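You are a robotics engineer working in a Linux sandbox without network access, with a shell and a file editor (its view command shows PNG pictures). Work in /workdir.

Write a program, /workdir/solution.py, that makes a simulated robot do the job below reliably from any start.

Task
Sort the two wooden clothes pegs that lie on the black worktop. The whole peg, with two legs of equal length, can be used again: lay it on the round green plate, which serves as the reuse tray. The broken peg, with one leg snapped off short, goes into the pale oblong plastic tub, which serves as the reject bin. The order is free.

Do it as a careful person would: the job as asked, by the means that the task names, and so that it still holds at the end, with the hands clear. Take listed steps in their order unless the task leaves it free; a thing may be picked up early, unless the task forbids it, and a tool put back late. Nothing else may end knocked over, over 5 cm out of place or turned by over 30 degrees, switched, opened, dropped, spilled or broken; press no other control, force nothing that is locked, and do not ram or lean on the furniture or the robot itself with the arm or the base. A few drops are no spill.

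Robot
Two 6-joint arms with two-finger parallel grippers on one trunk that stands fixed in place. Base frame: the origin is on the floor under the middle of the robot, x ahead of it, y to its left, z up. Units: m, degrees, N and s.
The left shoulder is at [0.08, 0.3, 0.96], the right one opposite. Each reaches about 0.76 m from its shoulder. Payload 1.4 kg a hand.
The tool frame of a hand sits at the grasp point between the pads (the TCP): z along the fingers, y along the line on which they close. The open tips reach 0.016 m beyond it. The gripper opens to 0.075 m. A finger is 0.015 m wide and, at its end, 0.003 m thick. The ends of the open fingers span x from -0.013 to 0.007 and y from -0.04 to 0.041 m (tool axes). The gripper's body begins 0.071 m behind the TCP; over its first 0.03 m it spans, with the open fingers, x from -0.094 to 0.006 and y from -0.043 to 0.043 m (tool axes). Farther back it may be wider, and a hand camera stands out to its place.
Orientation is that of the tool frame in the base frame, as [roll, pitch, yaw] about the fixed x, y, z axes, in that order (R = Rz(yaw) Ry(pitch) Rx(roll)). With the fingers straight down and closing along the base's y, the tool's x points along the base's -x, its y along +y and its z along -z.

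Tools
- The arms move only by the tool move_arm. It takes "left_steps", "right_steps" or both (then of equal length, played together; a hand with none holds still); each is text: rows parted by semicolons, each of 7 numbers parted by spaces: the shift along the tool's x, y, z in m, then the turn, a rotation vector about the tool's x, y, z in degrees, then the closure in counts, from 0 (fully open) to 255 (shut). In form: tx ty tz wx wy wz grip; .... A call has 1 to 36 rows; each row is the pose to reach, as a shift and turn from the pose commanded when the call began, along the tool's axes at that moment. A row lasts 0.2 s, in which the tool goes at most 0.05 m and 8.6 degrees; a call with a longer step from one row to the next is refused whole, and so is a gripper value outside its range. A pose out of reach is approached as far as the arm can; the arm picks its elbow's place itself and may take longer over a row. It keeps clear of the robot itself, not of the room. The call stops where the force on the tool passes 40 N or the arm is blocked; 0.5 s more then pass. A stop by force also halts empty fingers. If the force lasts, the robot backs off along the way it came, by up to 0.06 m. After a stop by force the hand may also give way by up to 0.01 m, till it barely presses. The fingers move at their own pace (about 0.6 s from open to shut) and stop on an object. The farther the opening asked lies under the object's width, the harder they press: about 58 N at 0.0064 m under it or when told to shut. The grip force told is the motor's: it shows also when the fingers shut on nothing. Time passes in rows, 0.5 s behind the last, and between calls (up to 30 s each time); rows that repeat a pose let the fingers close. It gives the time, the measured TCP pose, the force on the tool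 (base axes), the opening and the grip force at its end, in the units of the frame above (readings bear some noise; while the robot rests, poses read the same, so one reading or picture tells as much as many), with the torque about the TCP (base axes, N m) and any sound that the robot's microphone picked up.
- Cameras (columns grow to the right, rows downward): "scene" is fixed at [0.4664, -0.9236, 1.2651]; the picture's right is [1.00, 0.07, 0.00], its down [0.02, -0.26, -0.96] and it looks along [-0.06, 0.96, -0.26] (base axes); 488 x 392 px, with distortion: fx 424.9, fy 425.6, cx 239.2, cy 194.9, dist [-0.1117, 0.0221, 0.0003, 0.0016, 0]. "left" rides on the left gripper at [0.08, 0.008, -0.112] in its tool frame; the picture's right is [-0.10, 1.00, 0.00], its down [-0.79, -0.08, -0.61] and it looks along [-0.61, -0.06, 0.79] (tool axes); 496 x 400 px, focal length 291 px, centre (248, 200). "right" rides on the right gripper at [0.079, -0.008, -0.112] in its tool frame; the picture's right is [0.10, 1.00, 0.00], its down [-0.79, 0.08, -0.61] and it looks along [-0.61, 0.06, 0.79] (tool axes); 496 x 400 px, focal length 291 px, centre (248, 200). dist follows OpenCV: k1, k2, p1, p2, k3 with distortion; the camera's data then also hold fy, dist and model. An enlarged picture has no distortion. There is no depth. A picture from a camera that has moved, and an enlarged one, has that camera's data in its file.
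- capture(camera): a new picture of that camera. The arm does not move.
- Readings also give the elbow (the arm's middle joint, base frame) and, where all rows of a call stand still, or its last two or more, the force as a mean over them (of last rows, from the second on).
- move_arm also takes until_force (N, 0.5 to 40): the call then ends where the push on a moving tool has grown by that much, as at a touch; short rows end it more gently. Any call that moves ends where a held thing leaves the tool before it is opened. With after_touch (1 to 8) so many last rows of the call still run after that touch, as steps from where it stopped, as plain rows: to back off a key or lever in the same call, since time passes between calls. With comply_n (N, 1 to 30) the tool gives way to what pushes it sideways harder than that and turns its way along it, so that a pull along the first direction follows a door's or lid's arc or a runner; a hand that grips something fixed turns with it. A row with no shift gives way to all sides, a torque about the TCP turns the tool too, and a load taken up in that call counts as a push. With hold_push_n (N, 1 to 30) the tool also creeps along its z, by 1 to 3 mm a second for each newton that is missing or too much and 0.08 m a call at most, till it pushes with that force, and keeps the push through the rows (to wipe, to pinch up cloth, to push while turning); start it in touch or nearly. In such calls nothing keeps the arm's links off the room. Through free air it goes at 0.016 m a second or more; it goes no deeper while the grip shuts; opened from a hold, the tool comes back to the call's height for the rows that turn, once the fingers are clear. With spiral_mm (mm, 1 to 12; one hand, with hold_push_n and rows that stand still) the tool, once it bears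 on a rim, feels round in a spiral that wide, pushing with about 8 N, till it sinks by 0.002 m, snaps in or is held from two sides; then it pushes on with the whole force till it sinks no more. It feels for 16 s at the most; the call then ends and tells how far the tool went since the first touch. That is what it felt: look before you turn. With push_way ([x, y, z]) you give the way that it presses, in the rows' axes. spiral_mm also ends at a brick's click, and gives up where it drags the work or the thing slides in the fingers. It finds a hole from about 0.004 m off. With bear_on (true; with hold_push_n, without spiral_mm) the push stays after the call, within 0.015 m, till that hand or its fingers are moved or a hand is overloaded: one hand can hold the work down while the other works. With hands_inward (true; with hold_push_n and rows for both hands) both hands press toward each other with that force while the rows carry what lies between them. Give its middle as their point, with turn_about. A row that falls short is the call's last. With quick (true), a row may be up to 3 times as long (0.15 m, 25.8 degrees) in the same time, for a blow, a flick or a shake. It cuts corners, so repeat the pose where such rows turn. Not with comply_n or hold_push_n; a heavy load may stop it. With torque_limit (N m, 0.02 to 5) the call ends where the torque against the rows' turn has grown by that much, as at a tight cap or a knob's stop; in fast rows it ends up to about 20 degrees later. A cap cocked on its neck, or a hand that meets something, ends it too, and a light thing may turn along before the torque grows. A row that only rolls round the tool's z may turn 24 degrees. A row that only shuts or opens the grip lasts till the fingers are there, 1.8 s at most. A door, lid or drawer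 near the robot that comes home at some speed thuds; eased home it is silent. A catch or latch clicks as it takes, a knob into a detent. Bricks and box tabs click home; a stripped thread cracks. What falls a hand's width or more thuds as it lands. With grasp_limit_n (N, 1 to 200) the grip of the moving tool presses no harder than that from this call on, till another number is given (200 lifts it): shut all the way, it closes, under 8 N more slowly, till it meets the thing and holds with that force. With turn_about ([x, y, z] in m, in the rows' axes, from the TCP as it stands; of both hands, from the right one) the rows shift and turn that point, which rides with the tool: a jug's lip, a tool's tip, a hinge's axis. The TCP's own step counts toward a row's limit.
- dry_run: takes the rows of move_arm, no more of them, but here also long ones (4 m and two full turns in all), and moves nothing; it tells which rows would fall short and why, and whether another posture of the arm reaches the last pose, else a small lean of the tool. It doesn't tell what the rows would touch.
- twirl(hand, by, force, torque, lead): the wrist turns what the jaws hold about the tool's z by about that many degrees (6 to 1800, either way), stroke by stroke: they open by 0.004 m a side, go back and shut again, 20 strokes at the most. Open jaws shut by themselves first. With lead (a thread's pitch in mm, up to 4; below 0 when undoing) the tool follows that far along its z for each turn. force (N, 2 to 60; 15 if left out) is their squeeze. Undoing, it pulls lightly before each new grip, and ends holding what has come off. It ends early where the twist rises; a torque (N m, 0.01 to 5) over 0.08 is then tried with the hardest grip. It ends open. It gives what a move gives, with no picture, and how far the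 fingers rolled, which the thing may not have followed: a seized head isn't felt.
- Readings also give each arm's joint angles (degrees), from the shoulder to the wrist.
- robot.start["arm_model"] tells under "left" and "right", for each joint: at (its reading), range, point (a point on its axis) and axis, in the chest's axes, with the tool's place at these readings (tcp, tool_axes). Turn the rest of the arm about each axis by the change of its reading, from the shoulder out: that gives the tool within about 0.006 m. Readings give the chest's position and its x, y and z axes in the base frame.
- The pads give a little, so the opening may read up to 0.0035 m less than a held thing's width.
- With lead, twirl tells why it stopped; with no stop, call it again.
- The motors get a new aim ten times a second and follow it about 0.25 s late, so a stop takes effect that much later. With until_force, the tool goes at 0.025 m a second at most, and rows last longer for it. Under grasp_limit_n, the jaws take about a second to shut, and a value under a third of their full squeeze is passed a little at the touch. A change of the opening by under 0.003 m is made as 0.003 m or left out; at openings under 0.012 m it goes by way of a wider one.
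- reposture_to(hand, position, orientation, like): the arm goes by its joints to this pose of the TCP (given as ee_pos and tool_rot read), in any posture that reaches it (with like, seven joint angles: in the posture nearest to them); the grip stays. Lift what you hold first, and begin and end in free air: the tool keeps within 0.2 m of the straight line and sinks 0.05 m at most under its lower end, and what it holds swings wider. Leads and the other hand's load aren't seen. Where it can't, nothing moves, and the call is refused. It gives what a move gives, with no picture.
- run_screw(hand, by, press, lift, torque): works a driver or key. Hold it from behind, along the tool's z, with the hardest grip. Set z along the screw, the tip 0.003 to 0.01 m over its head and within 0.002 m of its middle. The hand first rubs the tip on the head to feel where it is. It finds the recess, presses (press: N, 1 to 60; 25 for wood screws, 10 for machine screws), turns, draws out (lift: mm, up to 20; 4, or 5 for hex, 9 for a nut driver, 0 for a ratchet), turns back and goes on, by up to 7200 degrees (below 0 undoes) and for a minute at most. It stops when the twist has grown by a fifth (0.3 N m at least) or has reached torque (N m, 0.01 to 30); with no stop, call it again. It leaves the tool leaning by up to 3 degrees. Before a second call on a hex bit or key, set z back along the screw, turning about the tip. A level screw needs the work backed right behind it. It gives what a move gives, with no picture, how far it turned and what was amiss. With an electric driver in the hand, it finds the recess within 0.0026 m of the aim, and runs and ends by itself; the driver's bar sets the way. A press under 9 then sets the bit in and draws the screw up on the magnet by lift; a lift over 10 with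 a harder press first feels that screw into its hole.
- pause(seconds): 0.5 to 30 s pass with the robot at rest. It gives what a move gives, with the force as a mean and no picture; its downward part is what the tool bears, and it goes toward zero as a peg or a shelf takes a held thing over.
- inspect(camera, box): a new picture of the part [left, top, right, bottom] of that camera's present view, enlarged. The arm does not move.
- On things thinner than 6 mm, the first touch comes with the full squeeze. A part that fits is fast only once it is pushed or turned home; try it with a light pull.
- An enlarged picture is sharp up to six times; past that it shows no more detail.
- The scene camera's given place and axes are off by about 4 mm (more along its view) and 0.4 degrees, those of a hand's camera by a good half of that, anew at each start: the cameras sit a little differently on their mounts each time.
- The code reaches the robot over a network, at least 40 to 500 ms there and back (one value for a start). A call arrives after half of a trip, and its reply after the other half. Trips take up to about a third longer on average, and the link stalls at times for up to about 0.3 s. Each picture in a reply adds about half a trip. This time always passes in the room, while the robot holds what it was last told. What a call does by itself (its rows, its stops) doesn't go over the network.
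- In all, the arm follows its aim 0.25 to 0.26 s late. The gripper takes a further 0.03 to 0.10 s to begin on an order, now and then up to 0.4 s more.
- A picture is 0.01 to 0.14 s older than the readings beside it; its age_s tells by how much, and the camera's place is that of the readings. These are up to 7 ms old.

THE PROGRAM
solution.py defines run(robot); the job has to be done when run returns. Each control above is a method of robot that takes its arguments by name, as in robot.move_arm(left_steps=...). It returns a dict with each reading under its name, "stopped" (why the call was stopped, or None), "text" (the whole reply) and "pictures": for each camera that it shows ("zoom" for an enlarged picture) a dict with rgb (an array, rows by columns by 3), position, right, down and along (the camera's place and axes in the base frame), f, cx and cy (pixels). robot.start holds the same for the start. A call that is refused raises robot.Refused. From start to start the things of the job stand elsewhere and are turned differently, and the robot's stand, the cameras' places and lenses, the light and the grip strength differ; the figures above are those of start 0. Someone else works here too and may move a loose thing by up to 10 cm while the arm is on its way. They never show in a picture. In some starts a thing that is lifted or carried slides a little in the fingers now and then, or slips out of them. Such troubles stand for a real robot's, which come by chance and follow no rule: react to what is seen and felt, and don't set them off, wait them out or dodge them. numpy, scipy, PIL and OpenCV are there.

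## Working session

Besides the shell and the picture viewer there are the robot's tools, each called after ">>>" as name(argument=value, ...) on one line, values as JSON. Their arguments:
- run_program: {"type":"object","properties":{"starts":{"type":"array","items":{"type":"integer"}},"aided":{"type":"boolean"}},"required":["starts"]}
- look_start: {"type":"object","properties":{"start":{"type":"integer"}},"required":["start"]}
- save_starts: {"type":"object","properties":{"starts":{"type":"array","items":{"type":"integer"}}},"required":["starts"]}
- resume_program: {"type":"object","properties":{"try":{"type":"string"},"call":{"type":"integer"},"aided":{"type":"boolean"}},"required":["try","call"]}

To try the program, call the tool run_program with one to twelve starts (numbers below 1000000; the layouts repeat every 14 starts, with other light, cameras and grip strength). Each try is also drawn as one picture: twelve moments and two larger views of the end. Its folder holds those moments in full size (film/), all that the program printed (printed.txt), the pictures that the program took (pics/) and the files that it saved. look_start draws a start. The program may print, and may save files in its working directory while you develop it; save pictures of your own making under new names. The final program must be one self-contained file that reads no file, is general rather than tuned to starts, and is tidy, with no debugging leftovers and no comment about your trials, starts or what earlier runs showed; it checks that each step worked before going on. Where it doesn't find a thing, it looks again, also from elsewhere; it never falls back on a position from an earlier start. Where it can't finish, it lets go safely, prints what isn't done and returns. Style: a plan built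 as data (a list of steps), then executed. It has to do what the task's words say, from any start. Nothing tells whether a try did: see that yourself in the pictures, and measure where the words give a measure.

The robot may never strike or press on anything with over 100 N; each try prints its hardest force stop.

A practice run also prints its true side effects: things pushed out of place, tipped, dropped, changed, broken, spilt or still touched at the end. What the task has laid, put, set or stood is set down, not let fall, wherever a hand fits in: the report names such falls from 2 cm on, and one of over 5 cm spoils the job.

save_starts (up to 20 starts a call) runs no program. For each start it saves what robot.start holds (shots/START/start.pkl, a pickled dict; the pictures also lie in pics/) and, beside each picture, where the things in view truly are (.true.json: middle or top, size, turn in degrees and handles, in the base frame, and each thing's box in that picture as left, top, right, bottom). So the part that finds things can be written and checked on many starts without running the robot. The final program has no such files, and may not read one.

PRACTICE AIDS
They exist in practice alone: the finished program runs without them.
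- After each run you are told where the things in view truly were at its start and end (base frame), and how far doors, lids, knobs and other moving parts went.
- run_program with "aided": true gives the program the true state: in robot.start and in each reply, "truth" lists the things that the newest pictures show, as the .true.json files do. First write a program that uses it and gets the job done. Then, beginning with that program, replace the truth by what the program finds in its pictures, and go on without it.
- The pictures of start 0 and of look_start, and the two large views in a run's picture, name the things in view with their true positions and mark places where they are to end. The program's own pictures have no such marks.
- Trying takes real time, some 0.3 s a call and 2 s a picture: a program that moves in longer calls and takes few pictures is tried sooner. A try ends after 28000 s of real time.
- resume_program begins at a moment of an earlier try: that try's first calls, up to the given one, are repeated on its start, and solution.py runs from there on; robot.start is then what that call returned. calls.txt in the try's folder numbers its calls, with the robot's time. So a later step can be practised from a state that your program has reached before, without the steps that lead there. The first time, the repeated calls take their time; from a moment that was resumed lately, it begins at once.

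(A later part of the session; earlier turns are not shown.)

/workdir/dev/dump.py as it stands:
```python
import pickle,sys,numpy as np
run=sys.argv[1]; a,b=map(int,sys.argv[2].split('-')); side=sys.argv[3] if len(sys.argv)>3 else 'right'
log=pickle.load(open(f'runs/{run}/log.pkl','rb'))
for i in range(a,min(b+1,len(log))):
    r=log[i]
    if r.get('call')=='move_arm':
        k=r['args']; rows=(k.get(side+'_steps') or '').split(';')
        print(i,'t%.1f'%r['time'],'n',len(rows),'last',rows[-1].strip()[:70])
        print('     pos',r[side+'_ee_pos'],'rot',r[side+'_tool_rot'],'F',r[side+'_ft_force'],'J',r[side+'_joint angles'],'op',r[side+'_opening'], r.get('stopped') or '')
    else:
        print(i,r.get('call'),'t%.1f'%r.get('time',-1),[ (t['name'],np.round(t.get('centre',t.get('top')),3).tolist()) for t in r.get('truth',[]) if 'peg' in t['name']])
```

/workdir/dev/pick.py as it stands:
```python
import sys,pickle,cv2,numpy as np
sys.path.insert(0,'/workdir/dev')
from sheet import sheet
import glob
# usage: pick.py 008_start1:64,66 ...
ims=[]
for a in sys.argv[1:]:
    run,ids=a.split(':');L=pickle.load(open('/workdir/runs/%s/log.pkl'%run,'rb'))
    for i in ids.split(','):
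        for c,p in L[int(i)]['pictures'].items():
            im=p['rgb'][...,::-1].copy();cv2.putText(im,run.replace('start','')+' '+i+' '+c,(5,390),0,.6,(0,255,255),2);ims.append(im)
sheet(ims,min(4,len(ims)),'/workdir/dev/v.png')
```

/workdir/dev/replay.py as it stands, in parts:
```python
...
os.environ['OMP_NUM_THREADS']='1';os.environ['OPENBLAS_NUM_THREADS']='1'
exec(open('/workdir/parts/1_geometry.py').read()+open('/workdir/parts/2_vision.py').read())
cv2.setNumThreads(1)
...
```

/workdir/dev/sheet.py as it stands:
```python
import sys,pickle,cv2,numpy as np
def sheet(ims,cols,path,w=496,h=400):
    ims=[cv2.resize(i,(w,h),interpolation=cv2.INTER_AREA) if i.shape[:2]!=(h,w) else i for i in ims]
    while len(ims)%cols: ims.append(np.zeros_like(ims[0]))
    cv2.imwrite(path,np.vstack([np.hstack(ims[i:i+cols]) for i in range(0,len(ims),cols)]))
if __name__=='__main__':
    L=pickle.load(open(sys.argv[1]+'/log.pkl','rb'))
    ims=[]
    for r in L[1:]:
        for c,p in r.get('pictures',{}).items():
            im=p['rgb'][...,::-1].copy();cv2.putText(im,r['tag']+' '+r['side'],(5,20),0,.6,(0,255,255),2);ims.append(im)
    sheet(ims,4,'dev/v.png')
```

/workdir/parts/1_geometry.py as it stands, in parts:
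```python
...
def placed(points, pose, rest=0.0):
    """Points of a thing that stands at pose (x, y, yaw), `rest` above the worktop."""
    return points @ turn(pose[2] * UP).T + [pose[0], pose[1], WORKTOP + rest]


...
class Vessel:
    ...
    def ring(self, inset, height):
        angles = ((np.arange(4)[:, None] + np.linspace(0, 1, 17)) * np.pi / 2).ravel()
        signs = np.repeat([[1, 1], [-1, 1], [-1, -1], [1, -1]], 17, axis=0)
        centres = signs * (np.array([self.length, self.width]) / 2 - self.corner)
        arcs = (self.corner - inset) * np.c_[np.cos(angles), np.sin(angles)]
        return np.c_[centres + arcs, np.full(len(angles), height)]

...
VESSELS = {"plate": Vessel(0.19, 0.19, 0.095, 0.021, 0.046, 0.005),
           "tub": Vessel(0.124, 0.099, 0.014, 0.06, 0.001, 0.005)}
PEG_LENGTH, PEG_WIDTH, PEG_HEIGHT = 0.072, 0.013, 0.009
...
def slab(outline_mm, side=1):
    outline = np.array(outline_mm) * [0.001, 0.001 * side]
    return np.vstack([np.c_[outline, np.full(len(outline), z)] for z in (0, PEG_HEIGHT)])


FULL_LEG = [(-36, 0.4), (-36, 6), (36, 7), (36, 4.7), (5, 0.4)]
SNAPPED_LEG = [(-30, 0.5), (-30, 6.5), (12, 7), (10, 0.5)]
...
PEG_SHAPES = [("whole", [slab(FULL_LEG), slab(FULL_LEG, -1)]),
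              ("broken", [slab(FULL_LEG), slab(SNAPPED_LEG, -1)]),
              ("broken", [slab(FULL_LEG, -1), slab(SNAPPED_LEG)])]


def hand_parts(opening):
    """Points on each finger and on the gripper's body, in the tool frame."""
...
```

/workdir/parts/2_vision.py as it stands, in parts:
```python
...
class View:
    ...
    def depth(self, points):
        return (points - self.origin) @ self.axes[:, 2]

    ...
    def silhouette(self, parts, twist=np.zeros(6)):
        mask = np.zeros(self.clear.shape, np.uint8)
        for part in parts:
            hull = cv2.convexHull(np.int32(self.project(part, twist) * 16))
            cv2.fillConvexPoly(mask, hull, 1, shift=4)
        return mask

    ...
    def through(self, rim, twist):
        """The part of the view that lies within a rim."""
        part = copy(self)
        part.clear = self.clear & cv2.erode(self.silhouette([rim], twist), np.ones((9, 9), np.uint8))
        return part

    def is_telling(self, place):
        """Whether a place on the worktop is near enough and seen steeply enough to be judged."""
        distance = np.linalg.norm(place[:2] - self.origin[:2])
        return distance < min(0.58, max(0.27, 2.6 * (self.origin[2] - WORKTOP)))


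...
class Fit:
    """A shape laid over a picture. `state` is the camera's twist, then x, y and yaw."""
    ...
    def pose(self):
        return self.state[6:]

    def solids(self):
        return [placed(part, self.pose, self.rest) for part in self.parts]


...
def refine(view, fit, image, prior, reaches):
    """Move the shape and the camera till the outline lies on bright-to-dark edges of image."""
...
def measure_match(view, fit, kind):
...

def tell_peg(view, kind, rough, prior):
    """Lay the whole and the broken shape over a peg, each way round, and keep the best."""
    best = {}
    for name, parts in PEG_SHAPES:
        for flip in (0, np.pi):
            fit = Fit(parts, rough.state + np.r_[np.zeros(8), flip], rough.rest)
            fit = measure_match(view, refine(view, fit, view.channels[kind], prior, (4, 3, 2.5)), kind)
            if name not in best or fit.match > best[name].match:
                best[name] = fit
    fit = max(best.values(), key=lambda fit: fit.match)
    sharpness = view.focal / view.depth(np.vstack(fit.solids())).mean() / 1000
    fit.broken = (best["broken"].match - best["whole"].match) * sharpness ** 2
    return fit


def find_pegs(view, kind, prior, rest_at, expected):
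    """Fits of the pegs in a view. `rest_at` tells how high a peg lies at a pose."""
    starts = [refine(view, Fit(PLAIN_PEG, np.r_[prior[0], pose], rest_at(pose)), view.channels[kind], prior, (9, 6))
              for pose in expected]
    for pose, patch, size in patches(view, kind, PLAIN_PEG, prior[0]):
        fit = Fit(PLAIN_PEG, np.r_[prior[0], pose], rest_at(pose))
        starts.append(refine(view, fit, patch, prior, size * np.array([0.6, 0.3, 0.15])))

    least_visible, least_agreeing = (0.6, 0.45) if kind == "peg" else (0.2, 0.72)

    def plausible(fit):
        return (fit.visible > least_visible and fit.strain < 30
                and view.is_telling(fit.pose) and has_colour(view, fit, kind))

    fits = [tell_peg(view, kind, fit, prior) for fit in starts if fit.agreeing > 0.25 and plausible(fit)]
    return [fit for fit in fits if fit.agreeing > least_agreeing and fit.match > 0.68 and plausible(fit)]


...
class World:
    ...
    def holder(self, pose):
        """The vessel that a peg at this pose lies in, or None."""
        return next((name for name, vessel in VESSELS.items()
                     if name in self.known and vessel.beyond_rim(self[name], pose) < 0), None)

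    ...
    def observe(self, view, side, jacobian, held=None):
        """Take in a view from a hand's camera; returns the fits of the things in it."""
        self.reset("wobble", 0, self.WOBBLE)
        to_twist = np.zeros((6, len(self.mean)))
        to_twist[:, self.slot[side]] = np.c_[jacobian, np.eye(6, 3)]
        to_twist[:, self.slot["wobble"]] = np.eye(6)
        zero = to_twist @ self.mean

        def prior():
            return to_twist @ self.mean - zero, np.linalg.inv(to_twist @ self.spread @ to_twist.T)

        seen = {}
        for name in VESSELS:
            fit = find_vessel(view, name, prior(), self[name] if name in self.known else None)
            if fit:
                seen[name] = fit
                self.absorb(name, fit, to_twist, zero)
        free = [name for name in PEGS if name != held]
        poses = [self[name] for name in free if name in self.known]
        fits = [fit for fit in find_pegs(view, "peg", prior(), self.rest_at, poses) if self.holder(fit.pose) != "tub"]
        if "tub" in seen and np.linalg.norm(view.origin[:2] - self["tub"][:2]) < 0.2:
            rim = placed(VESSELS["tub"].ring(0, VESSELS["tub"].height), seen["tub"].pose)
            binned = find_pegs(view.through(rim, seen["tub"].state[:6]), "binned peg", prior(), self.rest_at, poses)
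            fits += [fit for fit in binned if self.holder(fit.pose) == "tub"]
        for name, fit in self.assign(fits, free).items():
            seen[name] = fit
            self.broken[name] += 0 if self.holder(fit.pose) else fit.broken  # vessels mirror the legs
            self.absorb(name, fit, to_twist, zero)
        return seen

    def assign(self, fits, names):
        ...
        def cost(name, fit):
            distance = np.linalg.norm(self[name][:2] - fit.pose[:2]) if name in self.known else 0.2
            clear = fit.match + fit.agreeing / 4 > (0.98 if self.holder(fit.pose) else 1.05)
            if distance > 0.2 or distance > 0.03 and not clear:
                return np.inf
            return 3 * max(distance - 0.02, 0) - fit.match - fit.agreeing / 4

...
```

>>> run_program(starts=[26,27,28,29,30,31], aided=true)

```text
start 26: the program ran to its end; ended at 108 s after 62 calls; force stops 0; side effects: peg was dropped, not set down; wooden clothes peg was let fall 2 cm into its place; broken clothes peg was let fall 9 cm into its place; picture: runs/014_start26/film.png
truly, at the start (base frame, m): wooden clothes peg middle [0.362, 0.198, 0.914], turned 2.0 degrees; side plate top [0.499, 0.031, 0.915], turned 177.0 degrees; broken clothes peg middle [0.378, -0.205, 0.915], turned -16.0 degrees; empty food tub middle [0.526, -0.184, 0.94], turned -18.0 degrees; double oven main temperature dial middle [0.35, 0.425, 0.798], turned to 0.0 degrees (shut 0.0, open 260.0); double oven main function dial middle [0.35, 0.525, 0.798], turned to 0.0 degrees (shut 0.0, open 180.0); hob front left knob middle [0.46, 0.35, 0.93], turned to 0.0 degrees (shut 0.0, open 160.0); hob back left knob middle [0.577, 0.35, 0.93], turned to 0.0 degrees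 (shut 0.0, open 160.0); double oven top function dial middle [0.35, 0.775, 0.798], turned to 0.0 degrees (shut 0.0, open 180.0)
truly, at the end (base frame, m): wooden clothes peg middle [0.437, 0.099, 0.936], turned -27.0 degrees; side plate top [0.499, 0.031, 0.915], turned 177.0 degrees; broken clothes peg middle [0.516, -0.154, 0.919], turned 11.0 degrees; empty food tub middle [0.526, -0.184, 0.94], turned -19.0 degrees; hob front left knob middle [0.46, 0.35, 0.93], turned to 0.0 degrees (shut 0.0, open 160.0); hob back left knob middle [0.577, 0.35, 0.93], turned to 0.0 degrees (shut 0.0, open 160.0); side plate middle [0.499, 0.031, 0.921], turned 177.0 degrees
truly, parts that move: double oven main temperature dial turns from 0 (shut) to 260 (open) degrees: 0 at the start, 0 to 0 on the way, 0 at the end; double oven main function dial turns from 0 (shut) to 180 (open) degrees: 0 at the start, 0 to 0 on the way, 0 at the end; hob front left knob turns from 0 (shut) to 160 (open) degrees: 0 at the start, 0 to 0 on the way, 0 at the end; hob back left knob turns from 0 (shut) to 160 (open) degrees: 0 at the start, 0 to 0 on the way, 0 at the end; double oven top function dial turns from 0 (shut) to 180 (open) degrees: 0 at the start, 0 to 0 on the way, 0 at the end; hob back right knob turns from 0 (shut) to 160 (open) degrees: 0 at the start, 0 to 0 on the way, 0 at the end; pan top drawer slides from 0 (shut) to 445 (open) mm: 0 at the start, 0 to 0 on the way, 0 at the end
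STAGED DROP at [0.447 0.061 0.957]
carry: the peg slipped out of the fingers
STAGED DROP at [ 0.523 -0.18   1.003]
lay: the peg slipped out of the fingers
The whole peg is in the plate.
The broken peg is in the tub.

start 27: the program ran to its end; ended at 255 s after 163 calls; force stops 0; side effects: peg was dropped, not set down; wooden clothes peg was let fall 4 cm into its place; broken clothes peg was let fall 9 cm into its place; picture: runs/014_start27/film.png
truly, at the start (base frame, m): wooden clothes peg middle [0.401, 0.164, 0.914], turned -75.0 degrees; side plate top [0.574, 0.204, 0.915], turned -84.0 degrees; broken clothes peg middle [0.413, -0.082, 0.915], turned -103.0 degrees; empty food tub middle [0.547, -0.194, 0.94], turned 165.0 degrees; side plate middle [0.574, 0.204, 0.921], turned -84.0 degrees; hob front left knob middle [0.51, 0.6, 0.93], turned to 0.0 degrees (shut 0.0, open 160.0); pan top drawer middle [0.619, 0.091, 0.744], slid to 0.0 (shut 0.0, open 0.445); hob back left knob middle [0.627, 0.6, 0.93], turned to 0.0 degrees (shut 0.0, open 160.0)
truly, at the end (base frame, m): wooden clothes peg middle [0.545, 0.216, 0.923], turned -16.0 degrees; side plate top [0.574, 0.204, 0.915], turned -84.0 degrees; broken clothes peg middle [0.46, -0.173, 0.915], turned -138.0 degrees; empty food tub middle [0.547, -0.194, 0.94], turned 165.0 degrees; side plate middle [0.574, 0.204, 0.921], turned -84.0 degrees; hob front left knob middle [0.51, 0.6, 0.93], turned to 0.0 degrees (shut 0.0, open 160.0)
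truly, parts that move: hob front left knob turns from 0 (shut) to 160 (open) degrees: 0 at the start, 0 to 0 on the way, 0 at the end; pan top drawer slides from 0 (shut) to 445 (open) mm: 0 at the start, 0 to 0 on the way, 0 at the end; hob back left knob turns from 0 (shut) to 160 (open) degrees: 0 at the start, 0 to 0 on the way, 0 at the end; kettle lid turns from 0 (shut) to 82 (open) degrees: -0 at the start, -0 to -0 on the way, -0 at the end; kettle switch turns from 0 (shut) to 14 (open) degrees: 0 at the start, 0 to 0 on the way, 0 at the end
STAGED DROP at [0.553 0.208 0.962]
lay: the peg slipped out of the fingers
STAGED DROP at [ 0.471 -0.148  0.997]
carry: the peg slipped out of the fingers
pick: the peg is no longer where the hand is going
pick: the peg is no longer where the hand is going
pick: the peg is no longer where the hand is going
pick: the peg is no longer where the hand is going
pick: the peg is no longer where the hand is going
pick: the peg is no longer where the hand is going
pick: the peg is no longer where the hand is going
pick: the peg is no longer where the hand is going
pick: the peg is no longer where the hand is going
pick: the peg is no longer where the hand is going
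check: the broken peg was not seen in the tub
The whole peg is in the plate.
Not done: the broken peg is not known to be in the tub.

start 28: the program ran to its end; ended at 225 s after 122 calls; force stops 0; side effects: peg was dropped, not set down; wooden clothes peg was let fall 3 cm into its place; broken clothes peg was let fall 7 cm into its place; picture: runs/014_start28/film.png
truly, at the start (base frame, m): wooden clothes peg middle [0.433, 0.091, 0.914], turned 162.0 degrees; side plate top [0.52, -0.061, 0.915], turned -90.0 degrees; broken clothes peg middle [0.43, -0.386, 0.915], turned -17.0 degrees; empty food tub middle [0.416, -0.242, 0.94], turned -102.0 degrees; hob front left knob middle [0.46, 0.4, 0.93], turned to 0.0 degrees (shut 0.0, open 160.0); double oven main temperature dial middle [0.35, 0.475, 0.798], turned to 0.0 degrees (shut 0.0, open 260.0); hob back left knob middle [0.577, 0.4, 0.93], turned to 0.0 degrees (shut 0.0, open 160.0); double oven main function dial middle [0.35, 0.575, 0.798], turned to 0.0 degrees (shut 0.0, open 180.0); hob back right knob middle [0.693, 0.4, 0.93], turned to 0.0 degrees (shut 0.0, open 160.0); side plate middle [0.52, -0.061, 0.921], turned -90.0 degrees
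truly, at the end (base frame, m): wooden clothes peg middle [0.503, -0.052, 0.919], turned 132.0 degrees; side plate top [0.52, -0.061, 0.915], turned -90.0 degrees; broken clothes peg middle [0.398, -0.327, 0.917], turned 29.0 degrees; empty food tub middle [0.415, -0.22, 0.94], turned -103.0 degrees; hob front left knob middle [0.46, 0.4, 0.93], turned to 0.0 degrees (shut 0.0, open 160.0); hob back left knob middle [0.577, 0.4, 0.93], turned to 0.0 degrees (shut 0.0, open 160.0); side plate middle [0.52, -0.061, 0.921], turned -90.0 degrees
truly, parts that move: hob front left knob turns from 0 (shut) to 160 (open) degrees: 0 at the start, 0 to 0 on the way, 0 at the end; double oven main temperature dial turns from 0 (shut) to 260 (open) degrees: 0 at the start, 0 to 0 on the way, 0 at the end; hob back left knob turns from 0 (shut) to 160 (open) degrees: 0 at the start, 0 to 0 on the way, 0 at the end; double oven main function dial turns from 0 (shut) to 180 (open) degrees: 0 at the start, 0 to 0 on the way, 0 at the end; hob back right knob turns from 0 (shut) to 160 (open) degrees: 0 at the start, 0 to 0 on the way, 0 at the end; pan top drawer slides from 0 (shut) to 445 (open) mm: 0 at the start, 0 to 0 on the way, 0 at the end; kettle lid turns from 0 (shut) to 82 (open) degrees: -0 at the start, -0 to -0 on the way, -0 at the end; kettle switch turns from 0 (shut) to 14 (open) degrees: 0 at the start, 0 to 0 on the way, 0 at the end
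STAGED DROP at [ 0.51 -0.06  0.96]
lay: the peg slipped out of the fingers
STAGED DROP at [ 0.383 -0.304  0.998]
carry: the peg slipped out of the fingers
STOPPED 60 stopped in row 5 (right hand): the held thing left the tool; the commanded pose is now the measured one
carry: the peg slipped out of the fingers
pick: the broken peg is not where it was seen
pick: the broken peg is not where it was seen
pick: the broken peg is not where it was seen
pick: the broken peg is not where it was seen
pick: the broken peg is not where it was seen
pick: the broken peg is not where it was seen
pick: the broken peg is not where it was seen
pick: the broken peg is not where it was seen
pick: the broken peg is not where it was seen
check: the broken peg was not seen in the tub
The whole peg is in the plate.
Not done: the broken peg is not known to be in the tub.

start 29: the program ran to its end; ended at 181 s after 108 calls; force stops 0; side effects: none; picture: runs/014_start29/film.png
truly, at the start (base frame, m): wooden clothes peg middle [0.404, 0.22, 0.914], turned 144.0 degrees; side plate top [0.558, 0.044, 0.915], turned 99.0 degrees; broken clothes peg middle [0.413, -0.227, 0.915], turned -20.0 degrees; empty food tub middle [0.553, -0.203, 0.94], turned -149.0 degrees; side plate middle [0.558, 0.044, 0.921], turned 99.0 degrees; pan top drawer middle [0.619, 0.091, 0.744], slid to 0.0 (shut 0.0, open 0.445)
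truly, at the end (base frame, m): wooden clothes peg middle [0.561, 0.041, 0.919], turned 153.0 degrees; side plate top [0.558, 0.044, 0.915], turned 100.0 degrees; broken clothes peg middle [0.552, -0.205, 0.919], turned 32.0 degrees; empty food tub middle [0.553, -0.203, 0.94], turned -149.0 degrees; hob front left knob middle [0.51, 0.6, 0.93], turned to 0.0 degrees (shut 0.0, open 160.0)
truly, parts that move: pan top drawer slides from 0 (shut) to 445 (open) mm: 0 at the start, 0 to 0 on the way, 0 at the end; hob front left knob turns from 0 (shut) to 160 (open) degrees: 0 at the start, 0 to 0 on the way, 0 at the end; hob back left knob turns from 0 (shut) to 160 (open) degrees: 0 at the start, 0 to 0 on the way, 0 at the end; pan middle drawer slides from 0 (shut) to 445 (open) mm: 0 at the start, 0 to 0 on the way, 0 at the end; kettle lid turns from 0 (shut) to 82 (open) degrees: -0 at the start, -0 to -0 on the way, -0 at the end; kettle switch turns from 0 (shut) to 14 (open) degrees: 0 at the start, 0 to 0 on the way, 0 at the end; brew head clamp lever turns from 0 (shut) to 80 (open) degrees: 0 at the start, 0 to 0 on the way, 0 at the end
STAGED DROP at [0.484 0.097 0.957]
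carry: the peg slipped out of the fingers
STAGED DROP at [ 0.439 -0.224  1.002]
carry: the peg slipped out of the fingers
The whole peg is in the plate.
The broken peg is in the tub.

start 30: the program ran to its end; ended at 161 s after 93 calls; force stops 0; side effects: peg was dropped, not set down; broken clothes peg was let fall 9 cm into its place; picture: runs/014_start30/film.png
truly, at the start (base frame, m): wooden clothes peg middle [0.442, 0.388, 0.914], turned 80.0 degrees; side plate top [0.442, 0.198, 0.915], turned -168.0 degrees; broken clothes peg middle [0.503, -0.131, 0.915], turned 121.0 degrees; empty food tub middle [0.618, -0.119, 0.94], turned 173.0 degrees; hob front left knob middle [0.46, 0.5, 0.93], turned to 0.0 degrees (shut 0.0, open 160.0); double oven main temperature dial middle [0.35, 0.575, 0.798], turned to 0.0 degrees (shut 0.0, open 260.0); double oven main function dial middle [0.35, 0.675, 0.798], turned to 0.0 degrees (shut 0.0, open 180.0); hob back left knob middle [0.577, 0.5, 0.93], turned to 0.0 degrees (shut 0.0, open 160.0); side plate middle [0.442, 0.198, 0.921], turned -168.0 degrees
truly, at the end (base frame, m): wooden clothes peg middle [0.447, 0.196, 0.919], turned -6.0 degrees; side plate top [0.442, 0.198, 0.915], turned -168.0 degrees; broken clothes peg middle [0.645, -0.091, 0.919], turned 2.0 degrees; empty food tub middle [0.618, -0.119, 0.94], turned 173.0 degrees; side plate middle [0.442, 0.198, 0.921], turned -168.0 degrees; hob front left knob middle [0.46, 0.5, 0.93], turned to 0.0 degrees (shut 0.0, open 160.0); hob back left knob middle [0.577, 0.5, 0.93], turned to 0.0 degrees (shut 0.0, open 160.0)
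truly, parts that move: hob front left knob turns from 0 (shut) to 160 (open) degrees: 0 at the start, 0 to 0 on the way, 0 at the end; double oven main temperature dial turns from 0 (shut) to 260 (open) degrees: 0 at the start, 0 to 0 on the way, 0 at the end; double oven main function dial turns from 0 (shut) to 180 (open) degrees: 0 at the start, 0 to 0 on the way, 0 at the end; hob back left knob turns from 0 (shut) to 160 (open) degrees: 0 at the start, 0 to 0 on the way, 0 at the end; hob back right knob turns from 0 (shut) to 160 (open) degrees: 0 at the start, 0 to 0 on the way, 0 at the end; hob front right knob turns from 0 (shut) to 160 (open) degrees: 0 at the start, 0 to 0 on the way, 0 at the end; pan top drawer slides from 0 (shut) to 445 (open) mm: 0 at the start, 0 to 0 on the way, 0 at the end; kettle switch turns from 0 (shut) to 14 (open) degrees: 0 at the start, 0 to 0 on the way, 0 at the end
STAGED DROP at [0.391 0.311 0.949]
carry: the peg slipped out of the fingers
STAGED DROP at [ 0.59  -0.114  1.007]
lay: the peg slipped out of the fingers
The whole peg is in the plate.
The broken peg is in the tub.

start 31: the program ran to its end; ended at 159 s after 84 calls; force stops 0; side effects: wooden clothes peg was let fall 4 cm into its place; picture: runs/014_start31/film.png
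truly, at the start (base frame, m): wooden clothes peg middle [0.552, 0.269, 0.914], turned 94.0 degrees; side plate top [0.467, 0.055, 0.915], turned -79.0 degrees; broken clothes peg middle [0.451, -0.118, 0.915], turned -7.0 degrees; empty food tub middle [0.554, -0.231, 0.94], turned 0.0 degrees; side plate middle [0.467, 0.055, 0.921], turned -79.0 degrees; hob front left knob middle [0.51, 0.6, 0.93], turned to 0.0 degrees (shut 0.0, open 160.0); pan top drawer middle [0.619, 0.091, 0.744], slid to 0.0 (shut 0.0, open 0.445); hob back left knob middle [0.627, 0.6, 0.93], turned to 0.0 degrees (shut 0.0, open 160.0)
truly, at the end (base frame, m): wooden clothes peg middle [0.462, 0.064, 0.919], turned 152.0 degrees; side plate top [0.467, 0.055, 0.915], turned -79.0 degrees; broken clothes peg middle [0.551, -0.231, 0.919], turned -1.0 degrees; empty food tub middle [0.554, -0.231, 0.94], turned 0.0 degrees; side plate middle [0.467, 0.055, 0.921], turned -79.0 degrees; hob front left knob middle [0.51, 0.6, 0.93], turned to 0.0 degrees (shut 0.0, open 160.0)
truly, parts that move: hob front left knob turns from 0 (shut) to 160 (open) degrees: 0 at the start, 0 to 0 on the way, 0 at the end; pan top drawer slides from 0 (shut) to 445 (open) mm: 0 at the start, 0 to 0 on the way, 0 at the end; hob back left knob turns from 0 (shut) to 160 (open) degrees: 0 at the start, 0 to 0 on the way, 0 at the end; hob back right knob turns from 0 (shut) to 160 (open) degrees: 0 at the start, 0 to 0 on the way, 0 at the end; hob front right knob turns from 0 (shut) to 160 (open) degrees: 0 at the start, 0 to 0 on the way, 0 at the end; kettle lid turns from 0 (shut) to 82 (open) degrees: -0 at the start, -0 to -0 on the way, -0 at the end; kettle switch turns from 0 (shut)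 to 14 (open) degrees: 0 at the start, 0 to 0 on the way, 0 at the end
STAGED DROP at [0.466 0.059 0.958]
lay: the peg slipped out of the fingers
STAGED DROP at [ 0.467 -0.153  0.996]
carry: the peg slipped out of the fingers
The whole peg is in the plate.
The broken peg is in the tub.
```

```bash
cd /workdir && export OMP_NUM_THREADS=1 OPENBLAS_NUM_THREADS=1 && grep -n -A12 "slipped" runs/014_start27/notes.txt | sed -n 14,34p | cut -c1-210; echo; sed -n '/ 4[0-9] .*slipped/,+26p' runs/014_start28/notes.txt | cut -c1-210
```

```text
28: 44  78.6 !! carry Setback('the peg slipped out of the fingers')
29- 46  82.4 look r [ 0.252 -0.31   1.111] tu(0.545,-0.192,-15|78 97 91 s0) se(0.462,-0.171,-137|100 86 84 s0 b0.09)
30- 46  82.4 done recover broken right
31- 46  82.4 done find broken right
32- 48  87.1 look r [ 0.446 -0.186  0.958] tu(0.546,-0.192,166|89 91 89 s4) se(0.465,-0.169,-138|100 94 83 s0 b0.69)
33- 50  89.1 look r [ 0.457 -0.179  0.942] tu(0.551,-0.191,-14|87 97 86 s1) se(0.463,-0.171,-137|100 97 75 s0 b0.80)
34- 52  91.0 look r [ 0.465 -0.168  0.929] tu(0.549,-0.192,-14|84 92 89 s2)
35- 54  92.8 look r [ 0.465 -0.168  0.93 ] tu(0.548,-0.192,166|86 91 89 s2)
36- 54  92.8 !! pick Setback('the peg is no longer where the hand is going')
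37- 57  98.4 look r [ 0.252 -0.31   1.11 ] tu(0.547,-0.192,166|73 97 92 s0) se(0.463,-0.171,-137|100 81 83 s0 b0.11)
38- 57  98.4 done recover broken right
39- 57  98.4 done find broken right
40- 59 103.1 look r [ 0.447 -0.186  0.957] tu(0.546,-0.193,166|87 90 89 s1) se(0.465,-0.170,-137|100 92 81 s0 b0.67)

 46  82.5 !! carry Setback('the peg slipped out of the fingers')
 48  85.3 look r [ 0.253 -0.311  1.113] pl(0.511,-0.062,0|100 98 86 s1) tu(0.410,-0.241,78|100 100 92 s1) se(0.393,-0.328,35|100 97 91 s0 b0.17) fi(0.499,-0.050,133|100 70 92 s0 b-0.02)
 48  85.3 done recover broken right
 48  85.3 done find broken right
 50  90.5 look r [ 0.382 -0.344  0.957] tu(0.412,-0.241,78|58 92 87 s2) se(0.394,-0.331,36|100 97 77 s0 b0.43)
 52  92.7 look r [ 0.39  -0.339  0.942] tu(0.413,-0.241,78|52 91 88 s1) se(0.395,-0.332,36|97 98 76 s0 b0.26)
 54  94.8 look r [ 0.395 -0.331  0.928] tu(0.413,-0.241,78|42 95 89 s1) se(0.395,-0.331,36|91 96 74 s0 b0.25)
 57  99.7 touch h=2.3 xy err [0.3 0.5] pitch 39 roll -1 head 58 cost 7.6 F [0.5, -2.1, 8.6]
 58 102.0 grip 0.0 -> 0.0125
 59 103.7 done pick broken right
 60 105.5 !! carry Setback('the peg slipped out of the fingers')
 62 109.4 look r [ 0.25 -0.31  1.11] pl(0.511,-0.062,0|100 99 80 s0) tu(0.409,-0.220,77|100 99 92 s1) fi(0.501,-0.049,311|100 80 86 s0 b-0.01) se(0.396,-0.327,27|100 73 84 s0 b-0.05)
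 62 109.4 done recover broken right
 62 109.4 done find broken right
 64 114.2 look r [ 0.385 -0.337  0.96 ] tu(0.409,-0.222,78|79 94 92 s1)
 66 116.7 look r [ 0.385 -0.337  0.96 ] tu(0.409,-0.224,78|79 94 92 s0)
 66 116.7 !! pick Setback('the broken peg is not where it was seen')
 68 121.0 look r [ 0.252 -0.311  1.114] pl(0.511,-0.065,3|100 99 80 s0) tu(0.409,-0.222,77|100 99 92 s1) fi(0.501,-0.051,493|100 79 87 s0 b-0.01) se(0.395,-0.329,27|100 71 82 s0 b-0.03)
 68 121.0 done recover broken right
 68 121.0 done find broken right
 70 126.1 look r [ 0.382 -0.337  0.961] tu(0.409,-0.223,77|78 94 92 s0)
 72 128.5 look r [ 0.382 -0.337  0.96 ] tu(0.409,-0.224,77|79 96 92 s0)
 72 128.5 !! pick Setback('the broken peg is not where it was seen')
 74 132.7 look r [ 0.253 -0.31   1.112] pl(0.512,-0.065,-10|100 99 80 s1) tu(0.409,-0.222,77|100 99 92 s1) fi(0.500,-0.052,493|100 70 92 s0 b-0.03) se(0.395,-0.329,27|100 73 82 s0 b-0.03)
 74 132.7 done recover broken right
 74 132.7 done find broken right
 76 137.5 look r [ 0.382 -0.337  0.959] tu(0.409,-0.223,77|78 94 91 s0)
```

```bash
cd /workdir && export OMP_NUM_THREADS=1 OPENBLAS_NUM_THREADS=1 && python dev/pick.py 014_start27:48,50,52 014_start28:50,54,62,64 014_start26:22 2>&1 | tail -1; python dev/dump.py 014_start28 50-64 | cut -c1-200 | grep -v "last"; python - <<'E'
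import pickle
L=pickle.load(open('/workdir/runs/014_start28/log.pkl','rb'))
for i in (48,50,54,58,59,60,62,64): print(i,[(t['centre'],t['size'],t['yaw'],t['tilt']) for t in L[i].get('truth',[]) if 'broken' in t['name'] or 'tub' in t['name']])
E
```

```text
50 capture t-1.0 [('wooden clothes peg', [0.503, -0.052, 0.919]), ('broken clothes peg', [0.397, -0.33, 0.915])]
     pos [0.3842, -0.3514, 0.9551] rot [-177.9, 37.7, -120.0] F [0.3, -1.0, 0.8] J [-20.4, 4.9, 0.0, 107.2, 58.1, 53.4, -76.5] op 0.04 
52 capture t-1.0 [('wooden clothes peg', [0.503, -0.052, 0.919]), ('broken clothes peg', [0.397, -0.33, 0.915])]
     pos [0.3893, -0.3429, 0.941] rot [-177.9, 37.9, -119.5] F [-0.8, -0.8, 1.4] J [-18.7, 5.8, 0.0, 109.6, 53.8, 53.4, -75.0] op 0.04 
54 capture t-1.0 [('wooden clothes peg', [0.503, -0.052, 0.919]), ('broken clothes peg', [0.397, -0.33, 0.915])]
     pos [0.3899, -0.3434, 0.9258] rot [-178.1, 37.9, -119.7] F [2.0, -2.2, 5.4] J [-18.8, 6.7, 0.0, 112.1, 50.5, 53.3, -74.9] op 0.04 
     pos [0.3898, -0.3436, 0.9255] rot [-178.1, 38.5, -119.9] F [0.5, -2.1, 8.6] J [-19.1, 6.6, 0.0, 112.5, 50.1, 52.8, -74.9] op 0.04 
     pos [0.3898, -0.3436, 0.9256] rot [-178.1, 38.5, -119.9] F [-0.3, -1.4, 6.7] J [-19.1, 6.6, 0.0, 112.5, 50.2, 52.7, -74.9] op 0.04 
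     pos [0.3872, -0.342, 0.9251] rot [-179.1, 38.5, -120.5] F [-0.8, -2.1, 4.6] J [-19.1, 6.6, 0.0, 112.5, 50.8, 52.6, -74.8] op 0.0125 
     pos [0.3887, -0.3429, 0.9459] rot [-179.8, 37.9, -120.8] F [-2.6, 2.2, -2.6] J [-18.9, 6.6, 0.0, 107.5, 56.6, 53.1, -74.9] op 0.0125 
     pos [0.3907, -0.3352, 0.9865] rot [-178.5, 36.5, -115.1] F [-3.0, 1.1, -1.4] J [-16.9, 6.7, 0.0, 97.7, 67.7, 54.2, -78.7] op 0.0 stopped in row 5 (right hand): the held thing left the tool; the c
     pos [0.2368, -0.3119, 1.1246] rot [-178.0, 30.1, -174.7] F [1.6, -1.4, 2.0] J [-4.6, -27.3, 0.0, 91.7, 85.5, 87.0, -8.6] op 0.0 
62 capture t-1.0 [('wooden clothes peg', [0.503, -0.052, 0.919]), ('broken clothes peg', [0.398, -0.327, 0.917])]
     pos [0.3774, -0.346, 0.9746] rot [-178.4, 29.1, -140.9] F [-0.4, 0.7, 2.0] J [-13.7, -1.6, 0.0, 108.3, 53.4, 68.3, -48.6] op 0.04 
64 capture t-1.0 [('wooden clothes peg', [0.503, -0.052, 0.919]), ('broken clothes peg', [0.398, -0.327, 0.917])]
48 [([0.397, -0.33, 0.915], [0.072, 0.014, 0.009], 36.0, 180), ([0.416, -0.242, 0.94], [0.125, 0.1, 0.06], -102.0, 0)]
50 [([0.397, -0.33, 0.915], [0.072, 0.014, 0.009], 36.0, 180), ([0.416, -0.242, 0.94], [0.125, 0.1, 0.06], -102.0, 0)]
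54 [([0.397, -0.33, 0.915], [0.072, 0.014, 0.009], 36.0, 180), ([0.416, -0.242, 0.94], [0.125, 0.1, 0.06], -102.0, 0)]
58 [([0.393, -0.331, 0.915], [0.072, 0.014, 0.009], 57.0, 179), ([0.415, -0.22, 0.94], [0.125, 0.1, 0.06], -103.0, 0)]
59 [([0.394, -0.331, 0.934], [0.072, 0.014, 0.009], 57.0, 180), ([0.415, -0.22, 0.94], [0.125, 0.1, 0.06], -103.0, 0)]
60 [([0.398, -0.327, 0.917], [0.072, 0.014, 0.009], 29.0, 90), ([0.415, -0.22, 0.94], [0.125, 0.1, 0.06], -103.0, 0)]
62 [([0.398, -0.327, 0.917], [0.072, 0.014, 0.009], 29.0, 90), ([0.415, -0.22, 0.94], [0.125, 0.1, 0.06], -103.0, 0)]
64 [([0.398, -0.327, 0.917], [0.072, 0.014, 0.009], 29.0, 90), ([0.415, -0.22, 0.94], [0.125, 0.1, 0.06], -103.0, 0)]
```

View /workdir/dev/v.png

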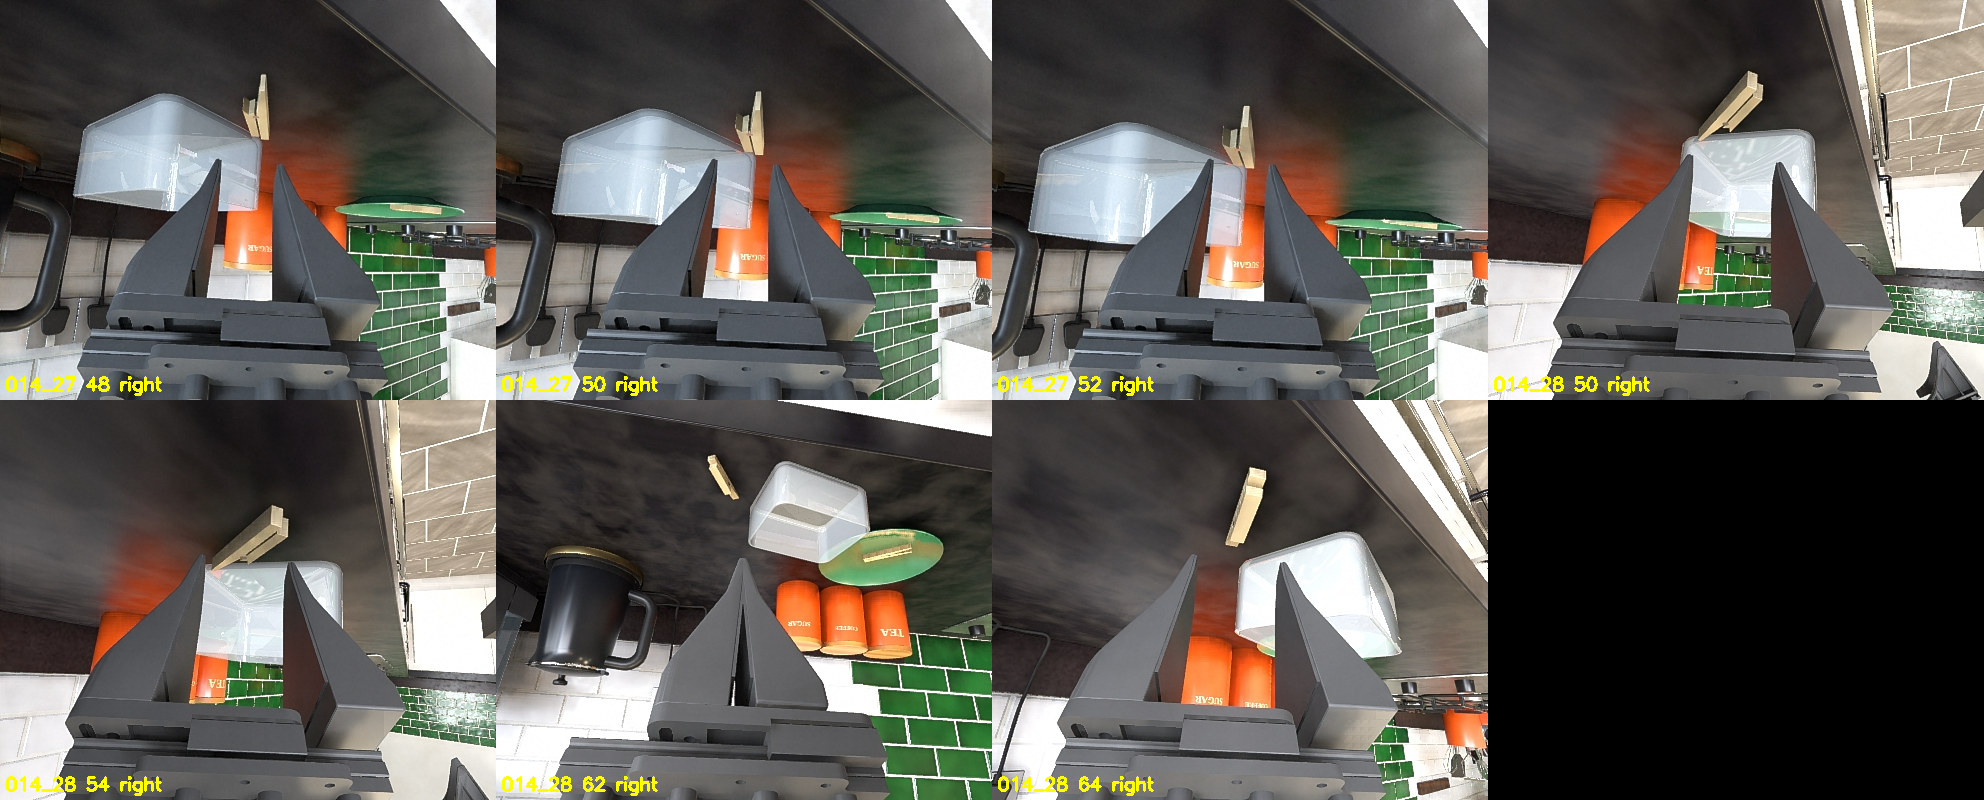

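```bash
cd /workdir && export OMP_NUM_THREADS=1 OPENBLAS_NUM_THREADS=1 && cp -r parts dev/parts_v3 && python - <<'E'
p='parts/1_geometry.py'; s=open(p).read()
s=s.replace('''              ("broken", [slab(FULL_LEG, -1), slab(SNAPPED_LEG)])]
''','''              ("broken", [slab(FULL_LEG, -1), slab(SNAPPED_LEG)])]
ON_EDGE_SHAPES = [("on edge", [part[:, [0, 2, 1]] + [0, -PEG_HEIGHT / 2, PEG_WIDTH / 2] for part in parts])
                  for _, parts in PEG_SHAPES]
''')
open(p,'w').write(s)
p='parts/2_vision.py'; s=open(p).read()
s=s.replace('''    def is_telling(self, place):''','''    def dimmed(self, solids, twist):
        """The view with a pale thing dimmed, so that a peg stands out in front of it too."""
        pale = cv2.dilate(self.silhouette(solids, twist), np.ones((5, 5), np.uint8)) > 0
        bright, yellow = self.channels["peg"], self.channels["binned peg"]
        wood = np.clip(yellow - np.median(yellow[pale]) - 0.8, 0, 1)
        shade = np.sqrt(self.dark + 10)
        other = copy(self)
        other.channels = {**self.channels, "peg": np.where(pale, shade + wood * (bright - shade), bright)}
        return other

    def is_telling(self, place):''')
old=s[s.index('def tell_peg('):s.index('def find_pegs(')]
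s=s.replace(old,'''def tell_peg(view, kind, rough, prior):
    """Lay the whole and the broken shape over a peg, each way round, and keep the best.
    If neither fits well, the peg may have fallen onto its edge."""
    best = {}
    for name, parts in PEG_SHAPES + ON_EDGE_SHAPES:
        if name == "on edge" and max(best["whole"].agreeing, best["broken"].agreeing) > 0.85:
            break
        for flip in (0, np.pi):
            fit = Fit(parts, rough.state + np.r_[np.zeros(8), flip], rough.rest)
            fit = measure_match(view, refine(view, fit, view.channels[kind], prior, (4, 3, 2.5)), kind)
            if name not in best or fit.match > best[name].match:
                best[name] = fit
    fit = max(best["whole"], best["broken"], key=lambda fit: fit.match)
    if "on edge" in best and best["on edge"].quality() > fit.quality() + 0.04:
        return best["on edge"]
    sharpness = view.focal / view.depth(np.vstack(fit.solids())).mean() / 1000
    fit.broken = (best["broken"].match - best["whole"].match) * sharpness ** 2
    return fit


''')
s=s.replace('''    def solids(self):''','''    def quality(self):
        return self.match + self.agreeing / 4

    def solids(self):''')
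s=s.replace("clear = fit.match + fit.agreeing / 4 > (","clear = fit.quality() > (")
s=s.replace("return 3 * max(distance - 0.02, 0) - fit.match - fit.agreeing / 4","return 3 * max(distance - 0.02, 0) - fit.quality()")
s=s.replace('''        fits = [fit for fit in find_pegs(view, "peg", prior(), self.rest_at, poses) if self.holder(fit.pose) != "tub"]
        if "tub" in seen and np.linalg.norm(view.origin[:2] - self["tub"][:2]) < 0.2:
            rim = placed(VESSELS["tub"].ring(0, VESSELS["tub"].height), seen["tub"].pose)
            binned = find_pegs(view.through(rim, seen["tub"].state[:6]), "binned peg", prior(), self.rest_at, poses)
''','''        tub = seen.get("tub")
        outside = view.dimmed(tub.solids(), tub.state[:6]) if tub else view
        fits = [fit for fit in find_pegs(outside, "peg", prior(), self.rest_at, poses) if self.holder(fit.pose) != "tub"]
        if tub and np.linalg.norm(view.origin[:2] - tub.pose[:2]) < 0.2:
            rim = placed(VESSELS["tub"].ring(0, VESSELS["tub"].height), tub.pose)
            binned = find_pegs(view.through(rim, tub.state[:6]), "binned peg", prior(), self.rest_at, poses)
''')
s=s.replace('''    return [fit for fit in fits if fit.agreeing > least_agreeing and fit.match > 0.68 and plausible(fit)]''',
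'''    return [fit for fit in fits if fit.agreeing > least_agreeing and fit.quality() > 0.82 and plausible(fit)]''')
open(p,'w').write(s)
E
python dev/replay.py 014_start27:60 014_start28:72 | awk '$1>44 || /start/' | cut -c1-190
```

```text
014_start27
 46 r  0.4s tu(-4,3,-0|78 97 91 s0) brs(1,4,1|100 85 93 s0 b0.07)
 48 r  0.3s tu(-3,3,1|89 91 89 s4) brs(3,5,1|100 95 90 s0 b0.68)
 50 r  0.4s tu(2,4,1|87 96 86 s1) brs(2,3,1|100 97 84 s0 b0.86)
 52 r  0.2s tu(-1,3,1|84 92 89 s2) brs(4,4,1|100 98 77 s0 b0.86)
 54 r  0.3s tu(-2,3,1|84 92 89 s2) brs(5,5,0|100 94 78 s0 b0.86)
 57 r  0.3s tu(-2,3,1|73 97 91 s0) brs(5,4,1|100 97 93 s0 b0.09)
 59 r  0.4s tu(-2,3,1|87 92 89 s1) brs(5,5,1|100 95 89 s0 b0.64)
014_start28
 48 r  0.5s pl(-7,-2,|100 99 86 s1) tu(-5,-0,-1|100 100 92 s1) whf(-2,1,1|100 69 92 s0 b-0.02) brs(-3,1,-0|100 98 92 s0 b0.12)
 50 r  0.3s tu(-3,0,-0|58 92 87 s2) brs(-2,-2,-0|100 97 87 s0 b0.35)
 52 r  0.3s tu(-2,0,-0|52 91 88 s1) brs(-1,-2,0|97 95 86 s0 b0.23)
 54 r  0.3s tu(-2,-0,-0|42 95 89 s1) brs(-1,-2,0|91 96 88 s0 b0.27)
 62 r  0.6s pl(-7,-3,|100 99 80 s0) tu(-4,-1,0|100 99 92 s1) brs(-1,0,-0|100 98 93 s0 b0.00) whf(-1,2,-1|100 81 86 s0 b-0.01)
 64 r  0.6s tu(-5,-3,0|79 94 92 s1) brs(-2,-1,-0|100 73 94 s0 b0.00)
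 66 r  0.5s tu(-5,-5,0|79 94 92 s0) brs(-2,-2,-0|100 74 94 s0 b0.00)
 68 r  0.6s pl(-7,-5,|100 98 79 s0) tu(-5,-2,0|100 99 92 s1) brs(-3,-1,-0|100 98 92 s0 b0.00) whf(-1,0,1|100 78 87 s0 b-0.01)
 70 r  0.5s tu(-5,-4,0|78 94 92 s0) brs(-2,-1,-0|100 75 94 s0 b0.00)
 72 r  0.5s tu(-5,-5,0|79 96 92 s0) brs(-2,-2,-0|100 75 94 s0 b0.00)
```

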